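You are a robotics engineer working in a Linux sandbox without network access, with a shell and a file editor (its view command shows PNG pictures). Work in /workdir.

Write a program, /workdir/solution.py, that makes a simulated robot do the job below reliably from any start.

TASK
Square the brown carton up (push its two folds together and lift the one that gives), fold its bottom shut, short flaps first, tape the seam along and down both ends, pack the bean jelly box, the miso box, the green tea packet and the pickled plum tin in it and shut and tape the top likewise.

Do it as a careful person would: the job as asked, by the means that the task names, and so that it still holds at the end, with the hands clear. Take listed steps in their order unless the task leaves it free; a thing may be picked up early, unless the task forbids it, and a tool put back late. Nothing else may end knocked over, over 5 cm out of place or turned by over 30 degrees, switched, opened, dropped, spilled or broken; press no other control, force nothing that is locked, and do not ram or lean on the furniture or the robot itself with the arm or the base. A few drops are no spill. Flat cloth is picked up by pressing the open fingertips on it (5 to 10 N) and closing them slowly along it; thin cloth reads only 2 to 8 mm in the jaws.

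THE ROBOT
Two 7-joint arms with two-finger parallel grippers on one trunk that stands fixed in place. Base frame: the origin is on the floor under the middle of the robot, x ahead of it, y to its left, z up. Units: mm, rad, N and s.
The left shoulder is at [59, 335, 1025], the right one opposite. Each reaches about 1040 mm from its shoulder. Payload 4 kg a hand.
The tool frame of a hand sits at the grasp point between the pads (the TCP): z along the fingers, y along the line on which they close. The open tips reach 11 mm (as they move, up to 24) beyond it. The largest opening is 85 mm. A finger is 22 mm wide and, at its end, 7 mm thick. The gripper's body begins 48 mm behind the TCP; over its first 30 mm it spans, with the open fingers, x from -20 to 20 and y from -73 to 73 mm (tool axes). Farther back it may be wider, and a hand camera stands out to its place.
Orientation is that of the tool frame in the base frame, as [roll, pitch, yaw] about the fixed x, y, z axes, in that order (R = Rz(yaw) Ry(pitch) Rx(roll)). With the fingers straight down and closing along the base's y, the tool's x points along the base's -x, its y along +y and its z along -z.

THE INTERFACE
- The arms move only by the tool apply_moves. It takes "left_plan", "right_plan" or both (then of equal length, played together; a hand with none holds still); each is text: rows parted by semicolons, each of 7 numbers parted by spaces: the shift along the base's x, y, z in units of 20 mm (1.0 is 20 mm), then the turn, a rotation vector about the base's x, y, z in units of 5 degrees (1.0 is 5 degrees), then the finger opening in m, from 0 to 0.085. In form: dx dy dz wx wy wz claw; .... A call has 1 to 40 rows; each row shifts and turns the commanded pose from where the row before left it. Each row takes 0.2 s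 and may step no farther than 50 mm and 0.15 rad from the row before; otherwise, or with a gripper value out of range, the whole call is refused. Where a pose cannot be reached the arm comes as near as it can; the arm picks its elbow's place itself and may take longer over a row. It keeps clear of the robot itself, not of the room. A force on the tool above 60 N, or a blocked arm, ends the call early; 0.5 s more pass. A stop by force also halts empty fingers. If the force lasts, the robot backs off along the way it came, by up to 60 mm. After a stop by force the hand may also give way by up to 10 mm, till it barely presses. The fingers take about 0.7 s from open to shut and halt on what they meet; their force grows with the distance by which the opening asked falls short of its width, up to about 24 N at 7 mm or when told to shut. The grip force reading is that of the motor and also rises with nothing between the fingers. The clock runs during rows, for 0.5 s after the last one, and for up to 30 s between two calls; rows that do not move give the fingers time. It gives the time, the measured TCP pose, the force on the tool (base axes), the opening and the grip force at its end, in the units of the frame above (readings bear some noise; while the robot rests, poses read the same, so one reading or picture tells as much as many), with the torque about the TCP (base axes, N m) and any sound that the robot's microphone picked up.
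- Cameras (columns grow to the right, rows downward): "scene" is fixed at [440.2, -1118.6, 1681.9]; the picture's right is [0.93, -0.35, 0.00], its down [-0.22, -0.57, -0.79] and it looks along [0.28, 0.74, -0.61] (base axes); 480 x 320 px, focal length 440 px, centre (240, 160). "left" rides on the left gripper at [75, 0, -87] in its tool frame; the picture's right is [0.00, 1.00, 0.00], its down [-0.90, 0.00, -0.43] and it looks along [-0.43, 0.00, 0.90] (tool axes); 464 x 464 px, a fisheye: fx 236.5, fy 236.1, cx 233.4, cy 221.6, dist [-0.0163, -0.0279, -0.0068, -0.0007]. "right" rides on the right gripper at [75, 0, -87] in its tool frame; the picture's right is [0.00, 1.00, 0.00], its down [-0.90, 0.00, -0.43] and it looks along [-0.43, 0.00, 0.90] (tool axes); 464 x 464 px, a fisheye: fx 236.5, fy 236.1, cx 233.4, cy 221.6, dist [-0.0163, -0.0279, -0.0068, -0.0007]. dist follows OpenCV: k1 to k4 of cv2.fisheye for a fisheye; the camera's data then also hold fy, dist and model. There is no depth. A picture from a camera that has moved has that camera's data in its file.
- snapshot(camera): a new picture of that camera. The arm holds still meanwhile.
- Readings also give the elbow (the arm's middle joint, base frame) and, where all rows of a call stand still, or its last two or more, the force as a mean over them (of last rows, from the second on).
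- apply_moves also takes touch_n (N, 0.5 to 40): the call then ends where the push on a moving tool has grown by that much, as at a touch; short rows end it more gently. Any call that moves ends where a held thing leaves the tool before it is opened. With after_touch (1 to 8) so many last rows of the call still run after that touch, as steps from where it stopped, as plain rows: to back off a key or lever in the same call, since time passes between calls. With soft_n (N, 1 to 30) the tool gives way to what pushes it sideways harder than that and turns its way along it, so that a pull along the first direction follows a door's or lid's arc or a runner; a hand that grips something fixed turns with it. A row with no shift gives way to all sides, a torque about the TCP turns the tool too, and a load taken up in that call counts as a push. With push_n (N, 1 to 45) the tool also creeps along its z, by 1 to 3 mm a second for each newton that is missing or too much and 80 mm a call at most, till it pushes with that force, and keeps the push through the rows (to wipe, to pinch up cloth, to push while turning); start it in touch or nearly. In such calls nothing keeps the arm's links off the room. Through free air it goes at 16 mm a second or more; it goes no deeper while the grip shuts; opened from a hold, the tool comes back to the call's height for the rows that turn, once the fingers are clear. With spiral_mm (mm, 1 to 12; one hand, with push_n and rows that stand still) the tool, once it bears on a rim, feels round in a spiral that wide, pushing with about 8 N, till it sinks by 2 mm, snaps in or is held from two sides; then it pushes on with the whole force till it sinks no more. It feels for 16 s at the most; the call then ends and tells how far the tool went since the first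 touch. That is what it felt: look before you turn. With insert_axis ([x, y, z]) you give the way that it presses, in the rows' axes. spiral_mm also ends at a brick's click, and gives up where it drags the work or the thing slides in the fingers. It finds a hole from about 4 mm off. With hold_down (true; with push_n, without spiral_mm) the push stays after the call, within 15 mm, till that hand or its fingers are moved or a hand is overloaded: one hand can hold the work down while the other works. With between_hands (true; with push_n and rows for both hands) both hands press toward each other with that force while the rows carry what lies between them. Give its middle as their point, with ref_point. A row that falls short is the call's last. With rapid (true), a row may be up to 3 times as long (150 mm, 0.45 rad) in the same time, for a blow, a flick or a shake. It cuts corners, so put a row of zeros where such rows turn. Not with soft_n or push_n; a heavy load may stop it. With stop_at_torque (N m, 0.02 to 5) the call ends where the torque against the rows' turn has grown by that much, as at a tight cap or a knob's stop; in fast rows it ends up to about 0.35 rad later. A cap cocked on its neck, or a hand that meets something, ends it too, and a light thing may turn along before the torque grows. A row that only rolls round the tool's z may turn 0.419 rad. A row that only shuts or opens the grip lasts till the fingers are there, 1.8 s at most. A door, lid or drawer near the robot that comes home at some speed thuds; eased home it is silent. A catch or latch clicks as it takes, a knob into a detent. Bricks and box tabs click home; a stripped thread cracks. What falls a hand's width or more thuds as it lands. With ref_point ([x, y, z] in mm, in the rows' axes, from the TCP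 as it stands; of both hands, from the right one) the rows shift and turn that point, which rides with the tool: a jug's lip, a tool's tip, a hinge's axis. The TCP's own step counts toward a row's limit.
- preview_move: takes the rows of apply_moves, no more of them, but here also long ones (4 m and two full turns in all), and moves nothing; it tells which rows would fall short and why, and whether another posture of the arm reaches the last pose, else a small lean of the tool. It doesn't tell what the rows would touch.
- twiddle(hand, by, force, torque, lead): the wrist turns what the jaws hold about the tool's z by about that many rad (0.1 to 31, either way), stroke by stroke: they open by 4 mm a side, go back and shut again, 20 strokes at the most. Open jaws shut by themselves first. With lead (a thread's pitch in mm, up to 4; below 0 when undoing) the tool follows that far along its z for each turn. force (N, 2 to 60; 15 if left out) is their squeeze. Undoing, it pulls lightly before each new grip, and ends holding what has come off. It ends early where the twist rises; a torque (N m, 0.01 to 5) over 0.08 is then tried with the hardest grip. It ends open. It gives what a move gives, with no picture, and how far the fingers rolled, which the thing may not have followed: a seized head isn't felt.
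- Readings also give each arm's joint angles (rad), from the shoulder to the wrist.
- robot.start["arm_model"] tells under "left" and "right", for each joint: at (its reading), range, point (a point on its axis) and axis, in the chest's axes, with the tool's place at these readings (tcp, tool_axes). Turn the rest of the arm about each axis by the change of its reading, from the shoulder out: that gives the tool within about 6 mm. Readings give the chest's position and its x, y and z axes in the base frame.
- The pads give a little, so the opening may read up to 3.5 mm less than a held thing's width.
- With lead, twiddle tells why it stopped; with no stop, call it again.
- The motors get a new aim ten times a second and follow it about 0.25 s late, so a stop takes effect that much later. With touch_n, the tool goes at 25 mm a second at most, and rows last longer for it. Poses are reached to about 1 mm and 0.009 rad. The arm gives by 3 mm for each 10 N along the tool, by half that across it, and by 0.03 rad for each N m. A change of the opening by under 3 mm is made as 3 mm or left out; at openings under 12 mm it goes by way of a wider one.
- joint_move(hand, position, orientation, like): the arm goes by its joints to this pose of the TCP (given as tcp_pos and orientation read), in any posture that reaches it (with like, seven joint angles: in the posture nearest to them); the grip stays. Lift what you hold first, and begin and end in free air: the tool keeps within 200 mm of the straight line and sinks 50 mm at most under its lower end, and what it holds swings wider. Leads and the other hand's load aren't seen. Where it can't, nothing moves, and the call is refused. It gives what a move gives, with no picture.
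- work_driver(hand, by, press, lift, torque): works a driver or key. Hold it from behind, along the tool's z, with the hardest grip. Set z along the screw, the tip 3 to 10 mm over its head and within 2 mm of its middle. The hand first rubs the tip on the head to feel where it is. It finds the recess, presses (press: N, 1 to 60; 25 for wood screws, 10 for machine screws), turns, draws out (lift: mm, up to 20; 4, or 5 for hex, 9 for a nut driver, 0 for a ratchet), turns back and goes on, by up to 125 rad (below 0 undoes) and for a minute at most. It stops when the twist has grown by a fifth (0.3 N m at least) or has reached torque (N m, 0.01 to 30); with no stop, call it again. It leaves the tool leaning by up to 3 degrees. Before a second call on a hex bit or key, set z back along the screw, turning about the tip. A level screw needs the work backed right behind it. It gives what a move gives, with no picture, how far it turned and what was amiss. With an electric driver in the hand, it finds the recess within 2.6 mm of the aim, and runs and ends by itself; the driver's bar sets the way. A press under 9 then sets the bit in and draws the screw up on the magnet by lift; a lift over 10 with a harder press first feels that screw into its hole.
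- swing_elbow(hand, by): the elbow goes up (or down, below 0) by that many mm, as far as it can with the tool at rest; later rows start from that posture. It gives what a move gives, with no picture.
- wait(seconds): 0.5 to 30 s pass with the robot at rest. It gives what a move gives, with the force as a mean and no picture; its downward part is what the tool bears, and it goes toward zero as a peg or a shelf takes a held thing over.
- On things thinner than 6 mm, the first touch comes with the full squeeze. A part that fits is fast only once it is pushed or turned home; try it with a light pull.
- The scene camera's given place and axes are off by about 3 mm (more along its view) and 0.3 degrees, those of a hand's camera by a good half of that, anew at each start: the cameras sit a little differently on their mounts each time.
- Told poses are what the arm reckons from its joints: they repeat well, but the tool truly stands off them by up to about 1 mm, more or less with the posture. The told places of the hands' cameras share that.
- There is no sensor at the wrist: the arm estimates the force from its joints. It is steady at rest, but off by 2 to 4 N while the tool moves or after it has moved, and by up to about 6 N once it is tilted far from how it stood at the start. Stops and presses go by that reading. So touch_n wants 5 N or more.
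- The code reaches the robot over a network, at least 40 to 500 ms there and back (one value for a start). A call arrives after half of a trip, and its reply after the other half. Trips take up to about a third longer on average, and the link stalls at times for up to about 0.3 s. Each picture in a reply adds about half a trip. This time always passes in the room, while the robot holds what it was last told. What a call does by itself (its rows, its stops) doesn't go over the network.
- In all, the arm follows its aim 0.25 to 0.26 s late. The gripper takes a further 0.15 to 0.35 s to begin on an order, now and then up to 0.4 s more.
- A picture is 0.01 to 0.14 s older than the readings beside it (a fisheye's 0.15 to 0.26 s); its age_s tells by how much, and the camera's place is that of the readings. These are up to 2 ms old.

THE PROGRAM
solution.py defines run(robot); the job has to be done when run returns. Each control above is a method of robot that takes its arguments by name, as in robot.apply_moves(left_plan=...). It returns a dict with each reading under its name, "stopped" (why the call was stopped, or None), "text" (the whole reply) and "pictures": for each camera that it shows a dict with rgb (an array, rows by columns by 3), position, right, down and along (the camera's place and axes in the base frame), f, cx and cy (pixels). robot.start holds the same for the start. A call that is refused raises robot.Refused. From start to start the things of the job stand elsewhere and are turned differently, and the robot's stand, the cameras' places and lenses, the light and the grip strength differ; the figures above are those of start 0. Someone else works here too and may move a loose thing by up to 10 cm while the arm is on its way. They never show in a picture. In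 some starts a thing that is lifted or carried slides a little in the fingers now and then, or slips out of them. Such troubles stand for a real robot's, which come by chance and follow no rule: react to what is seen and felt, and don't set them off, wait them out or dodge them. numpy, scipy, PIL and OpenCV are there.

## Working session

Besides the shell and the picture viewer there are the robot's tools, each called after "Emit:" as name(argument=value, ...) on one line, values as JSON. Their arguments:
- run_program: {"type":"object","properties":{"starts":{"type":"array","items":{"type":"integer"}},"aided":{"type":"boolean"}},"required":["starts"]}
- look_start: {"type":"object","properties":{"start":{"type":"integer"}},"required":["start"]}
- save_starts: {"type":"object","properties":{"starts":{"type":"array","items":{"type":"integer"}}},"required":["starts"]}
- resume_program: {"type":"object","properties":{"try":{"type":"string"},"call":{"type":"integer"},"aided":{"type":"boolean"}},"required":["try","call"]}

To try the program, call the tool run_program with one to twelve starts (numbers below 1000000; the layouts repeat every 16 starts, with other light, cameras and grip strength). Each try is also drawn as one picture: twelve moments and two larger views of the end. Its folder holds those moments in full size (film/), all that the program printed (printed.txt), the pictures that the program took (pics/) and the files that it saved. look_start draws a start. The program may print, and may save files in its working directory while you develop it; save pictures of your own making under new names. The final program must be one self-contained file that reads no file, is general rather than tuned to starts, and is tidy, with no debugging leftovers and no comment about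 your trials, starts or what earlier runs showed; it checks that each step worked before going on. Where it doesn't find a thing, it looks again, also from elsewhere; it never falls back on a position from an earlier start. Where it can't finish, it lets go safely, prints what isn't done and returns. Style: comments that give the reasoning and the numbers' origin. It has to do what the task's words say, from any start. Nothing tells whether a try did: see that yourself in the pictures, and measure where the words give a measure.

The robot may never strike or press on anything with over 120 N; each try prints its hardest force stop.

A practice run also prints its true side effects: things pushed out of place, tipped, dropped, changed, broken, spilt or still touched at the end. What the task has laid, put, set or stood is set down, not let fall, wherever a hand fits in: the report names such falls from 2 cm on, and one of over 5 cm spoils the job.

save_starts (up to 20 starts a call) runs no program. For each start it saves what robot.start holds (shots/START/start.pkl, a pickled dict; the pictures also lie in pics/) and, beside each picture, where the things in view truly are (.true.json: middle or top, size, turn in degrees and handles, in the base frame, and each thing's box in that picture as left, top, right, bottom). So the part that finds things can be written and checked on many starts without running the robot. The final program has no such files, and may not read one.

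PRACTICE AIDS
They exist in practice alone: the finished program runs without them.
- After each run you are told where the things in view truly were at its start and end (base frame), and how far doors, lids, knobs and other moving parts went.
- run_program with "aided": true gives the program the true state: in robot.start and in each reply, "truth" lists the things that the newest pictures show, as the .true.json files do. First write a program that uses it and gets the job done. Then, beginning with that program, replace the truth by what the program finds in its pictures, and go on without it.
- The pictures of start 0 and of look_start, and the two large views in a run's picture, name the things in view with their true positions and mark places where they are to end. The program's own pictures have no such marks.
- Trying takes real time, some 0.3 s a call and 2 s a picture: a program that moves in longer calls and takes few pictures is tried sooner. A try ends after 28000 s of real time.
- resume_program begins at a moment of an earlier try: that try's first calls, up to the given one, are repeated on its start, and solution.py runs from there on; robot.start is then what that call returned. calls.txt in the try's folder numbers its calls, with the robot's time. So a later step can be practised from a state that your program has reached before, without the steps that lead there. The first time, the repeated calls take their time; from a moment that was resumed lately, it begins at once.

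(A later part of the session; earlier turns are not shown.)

```bash
cd /workdir && ls -la . src dev tmp | head -150 && wc -l src/*
```

```text
.:
total 160
drwxr-xr-x 10 agent agent   4096 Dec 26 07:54 .
drwxr-xr-x 22 root  root    4096 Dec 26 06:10 ..
drwxr-xr-x  2 agent agent   4096 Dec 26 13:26 __pycache__
drwxr-xr-x  3 agent agent   4096 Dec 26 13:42 dev
drwxr-xr-x  2 agent agent   4096 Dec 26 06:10 pics
drwxr-xr-x 75 agent agent   4096 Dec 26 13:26 runs
drwxr-xr-x 18 agent agent   4096 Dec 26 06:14 shots
-rw-r--r--  1 agent agent 113318 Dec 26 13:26 solution.py
drwxr-xr-x  2 agent agent   4096 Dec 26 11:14 src
drwxr-xr-x  3 agent agent   4096 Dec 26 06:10 start0
drwxr-xr-x  3 agent agent   4096 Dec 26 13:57 tmp

dev:
total 128
drwxr-xr-x  3 agent agent  4096 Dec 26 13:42 .
drwxr-xr-x 10 agent agent  4096 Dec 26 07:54 ..
-rw-r--r--  1 agent agent 20565 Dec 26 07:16 base.py
-rw-r--r--  1 agent agent  1641 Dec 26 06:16 base0.py
-rw-r--r--  1 agent agent  1235 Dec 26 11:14 build.py
-rw-r--r--  1 agent agent  1259 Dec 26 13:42 data.py
-rw-r--r--  1 agent agent  2084 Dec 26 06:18 geo.py
-rw-r--r--  1 agent agent  1370 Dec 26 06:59 kin.py
-rwxr-xr-x  1 agent agent    60 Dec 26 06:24 last.sh
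-rw-r--r--  1 agent agent   638 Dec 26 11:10 lay.py
drwxr-xr-x  2 agent agent  4096 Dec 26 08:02 layouts
-rw-r--r--  1 agent agent   942 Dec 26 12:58 load.py
-rwxr-xr-x  1 agent agent   106 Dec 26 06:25 log.sh
-rwxr-xr-x  1 agent agent   270 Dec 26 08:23 logs.sh
-rwxr-xr-x  1 agent agent   142 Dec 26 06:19 mk.sh
-rw-r--r--  1 agent agent  3700 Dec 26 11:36 mock.py
-rw-r--r--  1 agent agent  1050 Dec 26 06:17 mont.py
-rw-r--r--  1 agent agent 13803 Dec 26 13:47 overlay.py
-rw-r--r--  1 agent agent  1065 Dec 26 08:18 plan_view.py
-rw-r--r--  1 agent agent  1809 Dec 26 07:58 room.py
-rw-r--r--  1 agent agent   466 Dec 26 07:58 rooms.json
-rw-r--r--  1 agent agent  1079 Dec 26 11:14 shots.py
-rw-r--r--  1 agent agent   472 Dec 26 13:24 sub.py
-rw-r--r--  1 agent agent   906 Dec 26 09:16 tips.py

src:
total 136
drwxr-xr-x  2 agent agent  4096 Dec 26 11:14 .
drwxr-xr-x 10 agent agent  4096 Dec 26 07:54 ..
-rw-r--r--  1 agent agent  4369 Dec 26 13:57 10_geometry.py
-rw-r--r--  1 agent agent  8706 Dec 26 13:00 20_body.py
-rw-r--r--  1 agent agent  9136 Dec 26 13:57 30_things.py
-rw-r--r--  1 agent agent 12154 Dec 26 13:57 40_planner.py
-rw-r--r--  1 agent agent  6982 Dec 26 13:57 50_motion.py
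-rw-r--r--  1 agent agent 14665 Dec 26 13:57 60_vision.py
-rw-r--r--  1 agent agent 26210 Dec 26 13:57 70_plans.py
-rw-r--r--  1 agent agent 29906 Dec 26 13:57 80_job.py

tmp:
total 21932
drwxr-xr-x  3 agent agent    4096 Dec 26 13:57 .
drwxr-xr-x 10 agent agent    4096 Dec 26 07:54 ..
-rw-r--r--  1 agent agent   25900 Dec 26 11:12 70_backing.py
-rw-r--r--  1 agent agent   24854 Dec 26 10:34 70_pinch.py
-rw-r--r--  1 agent agent   25819 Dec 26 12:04 70_twohand.py
-rw-r--r--  1 agent agent   16267 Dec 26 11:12 80_backing.py
-rw-r--r--  1 agent agent   16440 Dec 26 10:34 80_pinch.py
-rw-r--r--  1 agent agent   17553 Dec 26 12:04 80_twohand.py
-rw-r--r--  1 agent agent    1287 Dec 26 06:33 a.py
-rw-r--r--  1 agent agent     810 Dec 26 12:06 a.txt
-rw-r--r--  1 agent agent 4728385 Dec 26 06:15 all_left.png
-rw-r--r--  1 agent agent 4652375 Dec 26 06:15 all_right.png
-rw-r--r--  1 agent agent 4130609 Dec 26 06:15 all_scene.png
-rw-r--r--  1 agent agent     588 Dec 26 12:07 b.txt
-rw-r--r--  1 agent agent    2885 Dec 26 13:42 c.py
-rw-r--r--  1 agent agent    1708 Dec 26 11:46 dbg12.py
-rw-r--r--  1 agent agent    5579 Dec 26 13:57 e.py
-rw-r--r--  1 agent agent    1533 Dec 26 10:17 ik2.py
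-rw-r--r--  1 agent agent    1060 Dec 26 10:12 ik_an.py
-rw-r--r--  1 agent agent    1159 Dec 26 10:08 jm.py
-rw-r--r--  1 agent agent     998 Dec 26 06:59 k.py
-rw-r--r--  1 agent agent 2500414 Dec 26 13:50 m.png
-rw-r--r--  1 agent agent 1019072 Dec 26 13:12 m1.png
-rw-r--r--  1 agent agent    3553 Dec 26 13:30 mock0.txt
-rw-r--r--  1 agent agent    3134 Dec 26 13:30 mock1.txt
-rw-r--r--  1 agent agent    3829 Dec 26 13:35 mock10.txt
-rw-r--r--  1 agent agent    3871 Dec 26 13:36 mock11.txt
-rw-r--r--  1 agent agent    3915 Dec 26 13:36 mock12.txt
-rw-r--r--  1 agent agent    3217 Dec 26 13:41 mock13.txt
-rw-r--r--  1 agent agent    3358 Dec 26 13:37 mock14.txt
-rw-r--r--  1 agent agent    2978 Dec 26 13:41 mock15.txt
-rw-r--r--  1 agent agent    3460 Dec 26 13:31 mock2.txt
-rw-r--r--  1 agent agent    3992 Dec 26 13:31 mock3.txt
-rw-r--r--  1 agent agent    3416 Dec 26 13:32 mock4.txt
-rw-r--r--  1 agent agent    3739 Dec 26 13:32 mock5.txt
-rw-r--r--  1 agent agent    3692 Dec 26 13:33 mock6.txt
-rw-r--r--  1 agent agent    3021 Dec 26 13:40 mock7.txt
-rw-r--r--  1 agent agent    4224 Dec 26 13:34 mock8.txt
-rw-r--r--  1 agent agent    2917 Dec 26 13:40 mock9.txt
-rw-r--r--  1 agent agent     352 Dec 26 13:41 mockall.txt
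-rw-r--r--  1 agent agent     682 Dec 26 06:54 o.py
-rw-r--r--  1 agent agent 1493277 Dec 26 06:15 s0.png
-rw-r--r--  1 agent agent     901 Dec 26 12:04 shutmap.py
drwxr-xr-x  2 agent agent    4096 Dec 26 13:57 src_ctx7
-rw-r--r--  1 agent agent     903 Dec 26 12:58 t1.py
-rw-r--r--  1 agent agent    1221 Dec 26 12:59 t2.py
-rw-r--r--  1 agent agent     792 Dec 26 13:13 t3.py
-rw-r--r--  1 agent agent     596 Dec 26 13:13 t4.py
-rw-r--r--  1 agent agent    1216 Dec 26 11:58 tapemap.py
-rw-r--r--  1 agent agent 3465341 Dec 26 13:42 tints.pkl
-rw-r--r--  1 agent agent    2435 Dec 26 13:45 v1.py
-rw-r--r--  1 agent agent    1616 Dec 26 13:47 v2.py
-rw-r--r--  1 agent agent    1047 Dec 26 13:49 v3.py
-rw-r--r--  1 agent agent  111584 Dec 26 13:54 v4.pkl
-rw-r--r--  1 agent agent    2408 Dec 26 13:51 v4.py
-rw-r--r--  1 agent agent    2170 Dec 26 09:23 x.py
-rw-r--r--  1 agent agent     752 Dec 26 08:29 x1.py
-rw-r--r--  1 agent agent    1232 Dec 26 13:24 x_crease.py
-rw-r--r--  1 agent agent    2244 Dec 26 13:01 x_cut.py
-rw-r--r--  1 agent agent    2239 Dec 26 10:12 x_ik.py
   138 src/10_geometry.py
   178 src/20_body.py
   181 src/30_things.py
   214 src/40_planner.py
   132 src/50_motion.py
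   244 src/60_vision.py
   449 src/70_plans.py
   538 src/80_job.py
  2074 total
```

```bash
cd /workdir && cat src/80_job.py
```

```text
# ---------------------------------------------------------------------------------------
# Knowing where things are
# ---------------------------------------------------------------------------------------

class Scene:
    """Where everything is thought to be, and the looking that keeps that true."""

    def __init__(self, robot):
        self.bot = Bot(robot)
        self.greys = dict.fromkeys(HANDS, GREY)
        self.room = self.carton = None
        self.things = {}    # by name, what lies about
        self.packed = {}    # by name, what is in the carton, in the carton's own frame
        self.grip = None    # while the right hand has the gun: the tool's place and axes in the gun's frame
        self.busy = set()   # the hands that hold flaps down

    def contents(self, carton=None):
        carton = carton or self.carton
        return [thing.turned(carton.axes, carton.centre + carton.axes @ thing.centre) for thing in self.packed.values()]

    def around(self, carton=None, without=()):
        """Everything that can be bumped into. Things that are to stay untouched count 4 mm larger."""
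        carton = carton or self.carton
        unexplored = self.room.table + np.r_[70 * Z, np.zeros(12)]
        return np.vstack([self.room.table, self.room.rest, carton.solids() if carton else unexplored]
                         + [thing.solids() for thing in self.contents(carton)]
                         + [thing.solids(4) for name, thing in self.things.items() if name not in without])

    def nearest(self, point):
        """The hands, the one with the shorter way to a point first."""
        return sorted(HANDS, key=lambda h: norm(self.bot.arms[h].shoulder - point))

    def view(self, hand):
        self.bot.call("snapshot", camera=hand)
        return View(self.bot.last["pictures"][hand], np.vstack([self.bot.balls(h, False) for h in HANDS]), self.greys[hand])

    def look_at(self, hand, target, near=(300, 420), turned=0):
        """Takes a hand to where it sees a point from as high above as it can."""
        bot, solids = self.bot, self.around()
        home = bearing(bot.arms[hand].shoulder - target) + turned
        looks = ((plan_look, bot, hand, target, solids, bot.told[hand].gap, near, (home - 50, home + 50), (0, lean)) for lean in (20, 45, 65))
        bot.begin(best_plan(bot, "look", looks), solids)

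    def stand_back(self, hand):
        """Takes a hand out of the other one's way, to where it sees the carton."""
        solids = self.around()
        look = (plan_look, self.bot, hand, self.carton.centre, solids, self.bot.told[hand].gap)
        self.bot.begin(best_plan(self.bot, "stand back", [look]), solids)

    def search(self, guesses, views, reach=120, swing=30):
        """Finds a thing near one of some guesses; where these views don't show it, free hands look again from elsewhere.

        Gives the thing, and whether the hands could stay where they were.
        """
        name, centre = guesses[0].name, guesses[0].centre
        near = [self.carton, *self.contents(), *self.things.values()]
        others = np.vstack([np.zeros((0, 15))] + [t.solids() for t in near if t and t.name not in (name, TRAY)])
        hands = [h for h in self.nearest(centre) if h not in self.busy | self.bot.carrying]
        for again, turned in enumerate((0, 60, -60, 0, 120, None)):
            thing, fit = find(views, guesses, others, reach + 40 * again, min(swing + 30 * again, 180), self.bot.random)
            if fit.convincing():
                return thing, not again
            if turned is None or not hands:
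                raise Trouble("I could not find the " + name)
            hand = hands[again // 3 % len(hands)]
            with contextlib.suppress(NoWay):
                self.look_at(hand, centre, turned=turned)
            views = [self.view(hand)]

    def survey(self):
        """The tray is looked for on the table's left third, the carton on its middle and the gun on its right."""
        room = self.room = find_room([View(picture) for picture in self.bot.robot.start["pictures"].values()])
        at = lambda left, depth=180: room.corner + room.deep * col(depth) + room.leftward * col(left)
        for hand, left in zip(HANDS, (-330, -950)):
            self.look_at(hand, at(left))
        views, random = [], self.bot.random
        for hand in HANDS:
            # The mat is the only grey on the table: its tint is the camera's colour cast.
            view = self.view(hand)
            pixels, seen = view.shows(at(random.uniform(-1100, -200, 3000), random.uniform(30, 330, 3000)))
            tints = view.sample(view.tint, pixels[seen])
            self.greys[hand] = GREY + np.median(np.vstack([tints[norm(tints) < 0.12], (0, 0)]), 0)
            views.append(view.against(self.greys[hand]))
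        # Flat cartons lie with their bottom flaps toward the packer.
        flat = Carton(at(-650), np.column_stack([room.leftward, Z, room.deep]), 2).resting()
        carton = self.search([flat], views, 250, 50)[0]
        for name, left, swing in ((GUN, -950, 90), (TRAY, -330, 90)):
            self.things[name] = self.search([Thing(name, at(left), turn(Z, room.yaw)).resting()], views, 250, swing)[0]
        for name in GOODS:
            guess = Thing(name, self.things[TRAY].centre, self.things[TRAY].axes).resting(TABLE + TRAY_FLOOR)
            self.things[name] = self.search([guess], views, 120, 90)[0]
        self.carton = carton

    def see_carton(self, *rivals):
        """Looks where the carton is, or whether one of these rival states is nearer the truth. Tells whether the hands stayed."""
        views = [self.view(h) for h in HANDS]
        if not self.busy:
            self.carton, stayed = self.search([self.carton, *rivals], views)
            return stayed
        # Held down, it can't have gone far; and the hands that hold it may see next to nothing of it.
        carton, fit = find(views, [self.carton], np.zeros((0, 15)), 10, 4, self.bot.random)
        if fit.convincing() and norm(carton.centre - self.carton.centre) < 40:
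            self.carton = carton
        return True

    def see_flaps(self, walls):
        """Measures how far some upper flaps are folded, and gives the least of their angles."""
        views = [self.view(h) for h in HANDS]
        for wall in walls:
            state = lambda n: self.carton.folded(wall, n[3]).moved(n * (1, 1, 1, 0))
            fits = [Fit(views, lambda n: state(n).looks(), Carton.colours, (0, 0, 0, angle), (5, 5, 3, 7), np.zeros((0, 15)), self.bot.random)
                    for angle in range(0, 91, 10)]
            # Without clear evidence to the contrary, the flap is where it should be.
            best = max(fits, key=lambda f: f.worth - min(abs(f.numbers[3] - self.carton.flaps[1, wall]) / 4, 5))
            if best.convincing():
                self.carton = state(best.numbers)
        return self.carton.flaps[1, walls].min()

    def see_thing(self, name, hand):
        """Looks where a thing is now. Tells whether the hands stayed."""
        self.things[name], stayed = self.search([self.things[name]], [self.view(hand)], swing=45)
        return stayed

    def hold_gun(self, grip):
        """Notes how the right hand holds the gun, or (None) that it doesn't."""
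        self.grip = grip
        self.bot.arms["right"].load = (np.zeros((0, 5)) if grip is None
                                       else np.hstack([(GUN_BALLS[:, :3] - grip[0]) @ grip[1], GUN_BALLS[:, 3:]]))

    def see_grip(self):
        """Between the pads the gun can slide two ways and pivot. Tells whether its roller is still where it was."""
        place, tool, grip, view = self.bot.place("right"), self.bot.tool("right"), self.grip, self.view("right")
        slid = lambda n: (grip[0] + vec(n[0], 0, n[1]), turn(Y, n[2]) @ grip[1])

        def gun(held):
            return Thing(GUN, place - tool @ held[1].T @ held[0], tool @ held[1].T)

        fits = [Fit([view], lambda n: gun(slid(n)).looks(), gun(grip).colours, (along, 0, pivot), (5, 5, 4), np.zeros((0, 15)), self.bot.random)
                for pivot in range(-32, 33, 8) for along in (-20, 0, 20)]
        best = max(fits, key=lambda f: f.worth - norm(f.numbers) / 4)
        if best.support < 0.45:
            raise Trouble("the tape gun is not in the hand as it should be")
        self.hold_gun(slid(best.numbers))
        roller = [held.centre + held.axes @ ROLLER for held in (gun(grip), gun(self.grip))]
        return norm(roller[1] - roller[0]) < 5


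# ---------------------------------------------------------------------------------------
# The job
# ---------------------------------------------------------------------------------------

class Job(Scene):
    def __init__(self, robot):
        super().__init__(robot)
        self.spot = self.seam = self.holding = None
        self.gun_home = self.gun_taken = None       # where the gun belongs, and where it was picked up

    def prepare(self, what, plans, name="carton", hand=None):
        """Plans a step and goes to its start. There, and again just above a thing, it looks whether that has been moved."""
        def unmoved():
            stayed = self.see_thing(name, hand) if hand else self.see_carton()
            return stayed and plan.follow(planned, self.things.get(name, self.carton))

        for _ in range(5):
            planned, plan = self.things.get(name, self.carton), best_plan(self.bot, what, plans())
            self.bot.begin(plan, self.around())
            if unmoved():
                if "hover" not in plan.stages:
                    return plan
                self.bot.play(plan, "hover")
                if unmoved():
                    return plan
        raise Trouble("the %s kept moving" % name)

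    def check_squeeze(self, leftward, least):
        """Whether something between the hands holds them apart, by least mm more than they were told."""
        bot = self.bot
        return sum(SIDE[h] * (bot.place(h) - bot.told[h].place) @ leftward for h in HANDS) > least

    def check_there(self, hand, slack):
        """Whether nothing keeps a hand more than slack mm from where it was told to be."""
        return norm(self.bot.place(hand) - self.bot.told[hand].place) < slack

    def check_heard(self, sound, plan, *stages, **options):
        """Whether playing these stages makes a sound."""
        before = self.bot.heard.count(sound)
        self.bot.play(plan, *stages, **options)
        return self.bot.heard.count(sound) > before

    def check_gap(self, hand, width):
        return -4.5 < self.bot.gap(hand) - width < 3

    def take(self, plan, stage, hand, width):
        """Goes down round a thing, feeling for anything in the way, and grips it."""
        bot = self.bot
        if not bot.play(plan, stage, step=8, touch_n=9):
            bot.grip(**{hand: 0})
            if self.check_gap(hand, width):
                return
        bot.go({hand: plan.poses("hover")[hand]})
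        raise Trouble("the fingers did not get hold of it")

    def choose_spot(self):
        """Where the standing carton is worked on, and which way its seam runs.

        It has to stand on the table, clear of tray and gun, within both arms' reach; and the right
        wrist's straight way of 510 mm while taping has to stay in the ring that the wrist can reach.
        """
        room, arms = self.room, self.bot.arms
        depth, left, seam = (a.ravel() for a in np.meshgrid(np.arange(100, 260, 10), np.arange(-1300, -200, 10), np.arange(-60, 21, 3)))
        centre = room.corner + room.deep * col(depth) + room.leftward * col(left)
        far, across = heading(seam), heading(seam + 90)
        outline = centre[:, None] + np.stack([far * a * LONG / 2 + across * b * WIDE / 2
                                              for a in (-1, 0, 1) for b in (-1, 0, 1)], 1)
        wrist = [centre + far * a - across * 268 + Z * z - arms["right"].shoulder
                 for a, z in ((170, 480), (-200, 480), (-390, 290))]
        handle = centre[:, None] - far[:, None] * col([280, 330, 380]) + Z * 250
        span = {h: norm(level(centre - arms[h].shoulder)) for h in HANDS}
        scores = np.array([(room.depth(outline).min(1) + 35) / 20, (distance(outline, self.things[TRAY].solids()).min(1) - 15) / 35,
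                           (distance(outline + Z * 30, self.things[GUN].solids()).min(1) - 30) / 50, (distance(handle, room.rest).min(1) - 20) / 30,
                           (REACH[1] - norm(wrist[0])) / 40, (np.minimum(norm(wrist[1]), norm(wrist[2])) - REACH[0]) / 42])
        merit = np.minimum(scores.min(0), 1) - np.maximum(span["left"], span["right"] - 80) / 300 - np.abs(seam + 30) / 300
        self.spot, self.seam = centre[merit.argmax()], float(seam[merit.argmax()])

    def handier(self):
        """Where a push on its far edge can take the flat carton so that its folds are nearer to the arms and have room."""
        carton, room = self.carton, self.room
        length, yaw, slip = (a.ravel() for a in np.meshgrid(np.arange(40, 170, 10), np.arange(-36, 37, 3), np.arange(-15, 16, 5)))
        start = bearing(carton.axes[:, 2])
        way = -heading(start + yaw / 2 + slip) * col(length)

        def at(t, along, far):
            return carton.centre + way * t + heading(start + yaw * t + 90) * along + heading(start + yaw * t) * far

        half = (LONG + WIDE) / 2
        sides = lambda t: np.stack([at(t, a, f) for a in (-half, half) for f in np.linspace(-1, 1, 9) * (HIGH / 2 + FLAP)], 1)
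        gaps = [distance(sides(t), np.vstack([self.things[TRAY].solids(), self.things[GUN].solids()])).min(1) for t in (0.3, 0.6, 1)]
        folds = {h: at(1, half * SIDE[h], 0) for h in HANDS}
        # An arm that leans by 30 degrees reaches 860 mm over the table; a turn takes 3 mm of way for each degree.
        scores = ([(930 - norm(level(folds[h] - self.bot.arms[h].shoulder))) / 70 for h in HANDS]
                  + [(room.depth(folds[h]) - 45) / 20 for h in HANDS]
                  + [gaps[0] / 10, gaps[1] / 15, gaps[2] / 50, np.where(3 * np.abs(yaw) > length, -9, 9)])
        best = (np.minimum(1, np.min(scores, 0)) - length / 800 - np.abs(yaw) / 300 - np.abs(slip) / 150).argmax()
        return carton.turned(turn(Z, yaw[best]), carton.centre + way[best])

    def squarings(self):
        # Leaning over at 135 degrees, the left wall must pass above the tray and what is on it.
        carton = self.carton
        fold = carton.wall(0)[0] + carton.axes[:, 0] * LONG / 2
        free = distance(fold + carton.axes[:, 2] * col(np.linspace(-127, 127, 9)), self.things[TRAY].solids()).min()
        return ((plan_squaring, carton, slide, self.around) for slide in np.clip(np.array([75, 120, 45]) - free, 0, 110))

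    def slide_carton(self):
        bot, hand = self.bot, self.nearest(self.carton.centre)[0]
        self.stand_back(OTHER[hand])
        plan = self.prepare("slide the carton", lambda: [(plan_slide, hand, self.carton, self.handier(), self.around)])
        bot.play(plan, "down")
        bot.play(plan, "push", step=6, angle=0.03)
        bot.play(plan, "leave")
        self.carton = plan.outcome()
        self.see_carton()

    def square(self):
        """Where both hands can't get at the flat carton's folds, it is first slid toward the table's edge."""
        bot, higher, tried, slides = self.bot, 0.0, [], 0
        while self.carton.skew < 70:
            try:
                plan = self.prepare("square the carton", self.squarings)
            except NoWay:
                slides += 1
                if slides > 3:
                    raise
                self.slide_carton()
                continue
            bot.play(plan, "down")
            bot.play(plan, "low", step=4)
            # Heights count to a millimetre here, so the arms' own small misses are made up for.
            shift = {h: Z * (bot.told[h].place[2] - bot.place(h)[2]) for h in HANDS}
            shift["right"] = shift["right"] + Z * higher
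            bot.play(plan, "squeeze", shift=shift, step=3)
            met = self.check_squeeze(self.carton.axes[:, 0], 8)
            if met:
                bot.play(plan, "crack", shift=shift, step=3)
            if not (met and self.check_squeeze(self.carton.axes[:, 0], 6)):
                # A tip that met nothing has passed over the fold; one that met it and slipped off may be too low as well.
                bot.go({h: way[::-1] for h, way in plan.poses("hover", "down", "low", "squeeze", "crack" * met).items()}, step=8)
                tried.append(higher)
                higher = min(tried) - 1.3 if not met or higher > 0 or 1.3 in tried else 1.3
                if len(tried) > 4:
                    raise Trouble("the carton's fold did not give")
                continue
            bot.play(plan, "raise", step=7, angle=0.06)
            bot.play(plan, "let go", step=25)
            bot.play(plan, "beyond", step=8)
            bot.call("wait", seconds=15)    # card creeps: the creases take their set only after some seconds
            bot.play(plan, "back", step=8)
            bot.play(plan, "leave")
            flat, self.carton = self.carton, plan.outcome().but(skew=86).resting()
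            self.see_carton(flat)

    def quarter_turn(self, index, end):
        """Turns the carton about one of its axes (by index) toward having its end (+1 or -1) up."""
        def plans():
            carton = self.carton
            axis = carton.axes[:, index] * np.sign(carton.axes[:, index] @ heading(self.room.yaw / 2 + 90))
            senses = [s for s in (1, -1) if (turn(axis, 90 * s) @ carton.axes[:, 2])[2] * end > -0.5]
            wanted = wrap(self.seam + 90 * index - bearing(axis), 180)
            for yaw, spot in ((np.clip(wanted, -25, 25), self.spot), (0, carton.centre)):
                for driver, sense in itertools.product(self.nearest(carton.centre), senses):
                    yield (plan_quarter_turn, carton, axis, sense, driver, yaw, spot, self.around)

        plan = self.prepare("turn the carton", plans)
        self.bot.play(plan, "near")
        self.bot.play(plan, "take", step=5)
        self.bot.play(plan, "turn", step=12, angle=0.07)
        self.bot.play(plan, "set", step=5)
        self.bot.play(plan, "leave")
        unturned, self.carton = self.carton, plan.outcome()
        self.see_carton(unturned.but(centre=level(self.carton.centre, unturned.centre[2])))

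    def stand(self, end):
        """Turns the carton till its end (+1 or -1, in its present frame) is up."""
        for _ in range(5):
            upright = self.carton.axes[2]
            if upright[2] * end > 0.7:
                return
            self.quarter_turn(0 if abs(upright[1]) > 0.7 else 1, end)
        raise Trouble("the carton would not turn")

    def put_in_place(self):
        """Draws the standing carton to the spot, its seam the right way; and sets it square, unless tape does that."""
        def plans():
            carton = self.carton
            upright = [i for i in range(4) if carton.flaps[1, i] < 15]
            for yaw in sorted((self.seam, self.seam + 180), key=lambda a: abs(wrap(a - bearing(carton.axes[:, 0])))):
                goal = carton.turned(turn(Z, yaw - bearing(carton.axes[:, 0])), level(self.spot, carton.centre[2]))
                for wall in sorted(upright, key=lambda i: norm(carton.wall(i)[0] - bot.arms[hand].shoulder) + 100 * (i % 2)):
                    walls = {hand: wall, OTHER[hand]: (wall + 2) % 4} if both else {hand: wall}
                    yield plan_drag, walls, carton, goal.but(skew=90) if both else goal, self.around

        bot = self.bot
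        for attempt in range(5):
            self.carton = self.carton.facing(self.seam)
            off, turned = norm(level(self.carton.centre - self.spot)), abs(bearing(self.carton.axes[:, 0]) - self.seam)
            askew = self.carton.flaps[0].min() < 45 and abs(self.carton.skew - 90) > 2.2 + attempt / 4
            if off < 14 and turned < 4 and not askew:
                return
            both = askew and off < 40 and turned < 12
            hand = self.nearest(self.spot)[1 if both else 0]
            if not both:
                self.stand_back(OTHER[hand])
            plan = self.prepare("move the carton", plans)
            bot.play(plan, "near", step=12)
            bot.grip(**dict.fromkeys(plan.ways, 0))
            bot.play(plan, "drag", "set", gap=0, step=12, angle=0.07)
            bot.grip(**dict.fromkeys(plan.ways, 26))
            bot.play(plan, "leave")
            self.carton = plan.outcome()
            self.see_carton()
        raise Trouble("the carton would not go to its place")

    def deepest(self, wall):
        """How far a short flap can be folded in before its tip meets what is packed."""
        inward = self.carton.axes[:, 0] * (2 - wall)
        tops = [corners(thing.solids())[..., 2].max() for thing in self.contents() if (thing.centre - self.carton.centre) @ inward > 0]
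        room = self.carton.flap(wall)[0][2] - max(tops, default=0) - 3
        return 90 + np.degrees(np.arcsin(min(room / FLAP, 0.45)))

    def crease(self):
        """Folds each short flap in, so that it stays more than half shut."""
        bot = self.bot
        for _ in range(5):
            self.put_in_place()
            wall = min((1, 3), key=lambda i: (self.carton.flaps[1, i] > 45, self.deepest(i)))
            if self.carton.flaps[1, wall] > 45:
                return
            hand = self.nearest(self.carton.centre)[0]
            if self.carton.flaps[1].max() < 10:
                self.stand_back(OTHER[hand])
            plan = self.prepare("fold a short flap", lambda: [(plan_crease, hand, self.carton, wall, self.deepest(wall) - less, self.around)
                                                             for less in (0, 8)])
            bot.play(plan, "near")
            bot.play(plan, "fold", step=6, angle=0.06)
            if self.check_there(hand, 9):
                bot.call("wait", seconds=8)     # for the crease to take its set
            bot.play(plan, "leave", step=12)
            self.carton = plan.outcome()
            self.see_flaps([wall])
        raise Trouble("a short flap would not fold")

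    def shut(self):
        """Folds the upper flaps, short ones first, and leaves the left hand holding them."""
        self.crease()
        bot, creased = self.bot, self.carton
        holder, helper = self.nearest(self.carton.centre)
        plan = self.prepare("hold the short flaps down",
                            lambda: [(plan_span, holder, self.carton, wall, self.around) for wall in sorted((1, 3), key=self.deepest)])
        bot.play(plan, "near")
        bot.play(plan, "catch", "span", step=5, angle=0.05)
        self.carton, self.busy = plan.outcome(), {holder}
        first = self.prepare("fold a long flap", lambda: [(plan_long_flap, helper, self.carton, self.around, bot.told[holder])])
        bot.play(first, "near", only=helper, step=10)
        bot.play(first, "bend", "fold", "press", only=helper, step=6, angle=0.06)
        bot.play(first, "withdraw", only=holder)
        if helper == "left":
            bot.play(first, "turn", only=helper, step=6)
        self.carton, self.busy = first.outcome(), {helper}
        later = bot.arms["left"].balls(first.joints["left"][-1], 62) if helper == "left" else bot.balls("right")
        second = self.prepare("fold a long flap", lambda: [(plan_long_flap, holder, self.carton, self.around, None, later)])
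        bot.play(second, "near", step=10)
        bot.play(second, "bend", "fold", "press", "turn", step=6, angle=0.06)
        folds = {helper: first, holder: second}
        bot.play(folds["left"], "spread", "hold", only="left", step=5)
        bot.play(folds["right"], "leave", only="right")
        self.holding, self.busy = folds["left"].poses("spread")["left"][-1], {"left"}
        self.carton = self.carton.folded([0, 1, 2, 3], 90)
        self.see_carton()

    def slide_gun(self, goal):
        """goal() gives where the gun is to lie."""
        bot = self.bot
        plan = self.prepare("slide the tape gun", lambda: [(plan_gun_slide, self.things[GUN], goal(), self.around(without=[GUN]))], GUN, "right")
        self.take(plan, "on", "right", 22)
        bot.play(plan, "slide", gap=0, step=8, angle=0.04)
        bot.grip(right=50)
        bot.play(plan, "leave")
        self.things[GUN] = plan.outcome()

    def take_gun(self):
        """The gun is carried by a steep grip; where the arm doesn't reach that, it first slides the gun nearer."""
        def excess():
            way = bot.arms["right"].shoulder - at_gun(self.things[GUN], grip, 0).back(WRIST).place
            return unit(level(way)), norm(way) - REACH[1] + 20

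        def nearer():
            home.append(self.things[GUN])
            return home[-1].turned(np.eye(3), home[-1].centre + excess()[0] * (excess()[1] + 15))

        bot, grip, home = self.bot, gun_grip(), []
        if excess()[1] > 0:
            self.slide_gun(nearer)
            self.gun_home = self.gun_home or home[-1]
        plan = self.prepare("take the tape gun", lambda: [(plan_gun, self.things[GUN], grip, self.around())], GUN, "right")
        self.take(plan, "on", "right", 22)
        self.gun_taken = self.things.pop(GUN)
        self.hold_gun(grip)
        bot.carrying.add("right")
        bot.play(plan, "up", gap=0, step=10)
        self.see_grip()

    def tape(self):
        bot, solids = self.bot, self.around()
        for _ in range(4):
            plan = best_plan(bot, "tape the seam", [(plan_tape, self.carton, self.grip, self.holding, solids)])
            bot.begin(plan, solids)
            if self.see_grip():
                break
        bot.play(plan, "stick", "on", step=6, angle=0.05)
        bot.play(plan, "make way", step=12)
        bot.play(plan, "brace", step=6)
        bot.play(plan, "along", "off", step=7, angle=0.05)
        if not any(self.check_heard("snap", plan, stage, step=4, angle=0.03) for stage in ("cut", "cut again")):
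            raise Trouble("the blade did not cut the tape")
        bot.play(plan, "leave", step=10)
        bot.play(plan, "let go")
        self.busy = set()

    def put_gun_back(self):
        bot, solids = self.bot, self.around()
        self.see_grip()
        self.stand_back("left")
        for _ in range(4):
            grip = self.grip
            self.hold_gun(None)     # the plan is to bring the gun to the table, not to keep it clear of it
            plan = best_plan(bot, "put the tape gun back", [(plan_gun, self.gun_taken, grip, solids, 0)])
            self.hold_gun(grip)
            bot.begin(plan, solids)
            if self.see_grip():
                break
        lying = plan.poses("on")["right"][0]
        bot.go({"right": [lying + Z * 15]})
        bot.go({"right": [lying + Z * -2]}, step=3)
        bot.carrying.clear()
        self.hold_gun(None)
        self.things[GUN] = self.gun_taken
        bot.grip(right=50)
        bot.go({"right": [p.opened(50) for p in plan.poses("start", "hover")["right"][::-1]]})
        self.see_thing(GUN, "right")

    def slide_gun_home(self):
        if self.gun_home:
            self.slide_gun(lambda: self.gun_home)

    def foot(self, name):
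        """Where a thing is to stand. The hand fits in only on the carton's middle line, so there are two stacks.

        They are kept as low as can be, for the short flaps must dip in to take a crease.
        """
        carton, rest = self.carton, [name] + [other for other in GOODS if other in self.things and other != name]
        tops = {half: sum(t.outline()[0][2] for t in self.packed.values() if t.centre[0] * half > 0) for half in (1, -1)}
        heights = np.array([self.things[other].outline()[0][2] for other in rest])
        halves = min(itertools.product((1, -1), repeat=len(rest)),
                     key=lambda halves: max(top + heights @ np.equal(halves, half) for half, top in tops.items()))
        return carton.centre + carton.axes[:, 0] * halves[0] * 46 + Z * (SUNK - HIGH / 2 + tops[halves[0]])

    def pack(self, name):
        bot = self.bot
        hand, other = self.nearest(self.things[name].centre)
        self.stand_back(other)
        self.see_carton()
        carton = self.carton
        plan = self.prepare("pack the " + name, lambda: [(plan_pack, hand, self.things[name], carton, self.foot(name),
                                                          self.around(without=[TRAY]), self.around(without=[name]))], name, hand)
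        width = self.things[name].outline()[0][1]
        self.take(plan, "near", hand, width)
        bot.carrying.add(hand)
        bot.play(plan, "lift", gap=0, step=12)
        plan.follow(carton, carton)
        bot.play(plan, "carry", gap=0, step=18)
        bot.play(plan, "in", gap=0, step=10)
        bot.play(plan, "down", gap=0, step=4, shift={hand: -3 * Z}, touch_n=7)
        bot.carrying.clear()
        bot.grip(**{hand: width + 9})
        bot.play(plan, "leave", step=15)
        del self.things[name]
        self.packed[name] = plan.result.turned(carton.axes.T, (plan.result.centre - carton.centre) @ carton.axes)

    def steps(self):
        seal = lambda end: [("shut the " + end, self.shut), ("take the tape gun", self.take_gun),
                            ("tape the " + end, self.tape), ("put the tape gun back", self.put_gun_back)]
        return ([("find the things", self.survey), ("choose where to work", self.choose_spot), ("square the carton", self.square),
                 ("stand the carton bottom up", lambda: self.stand(-1)), ("put it in place", self.put_in_place)]
                + seal("bottom")
                + [("turn the carton over", lambda: self.stand(-1)), ("put it in place", self.put_in_place)]
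                + [("pack the " + name, lambda name=name: self.pack(name)) for name in GOODS]
                + seal("top") + [("slide the tape gun home", self.slide_gun_home)])
```

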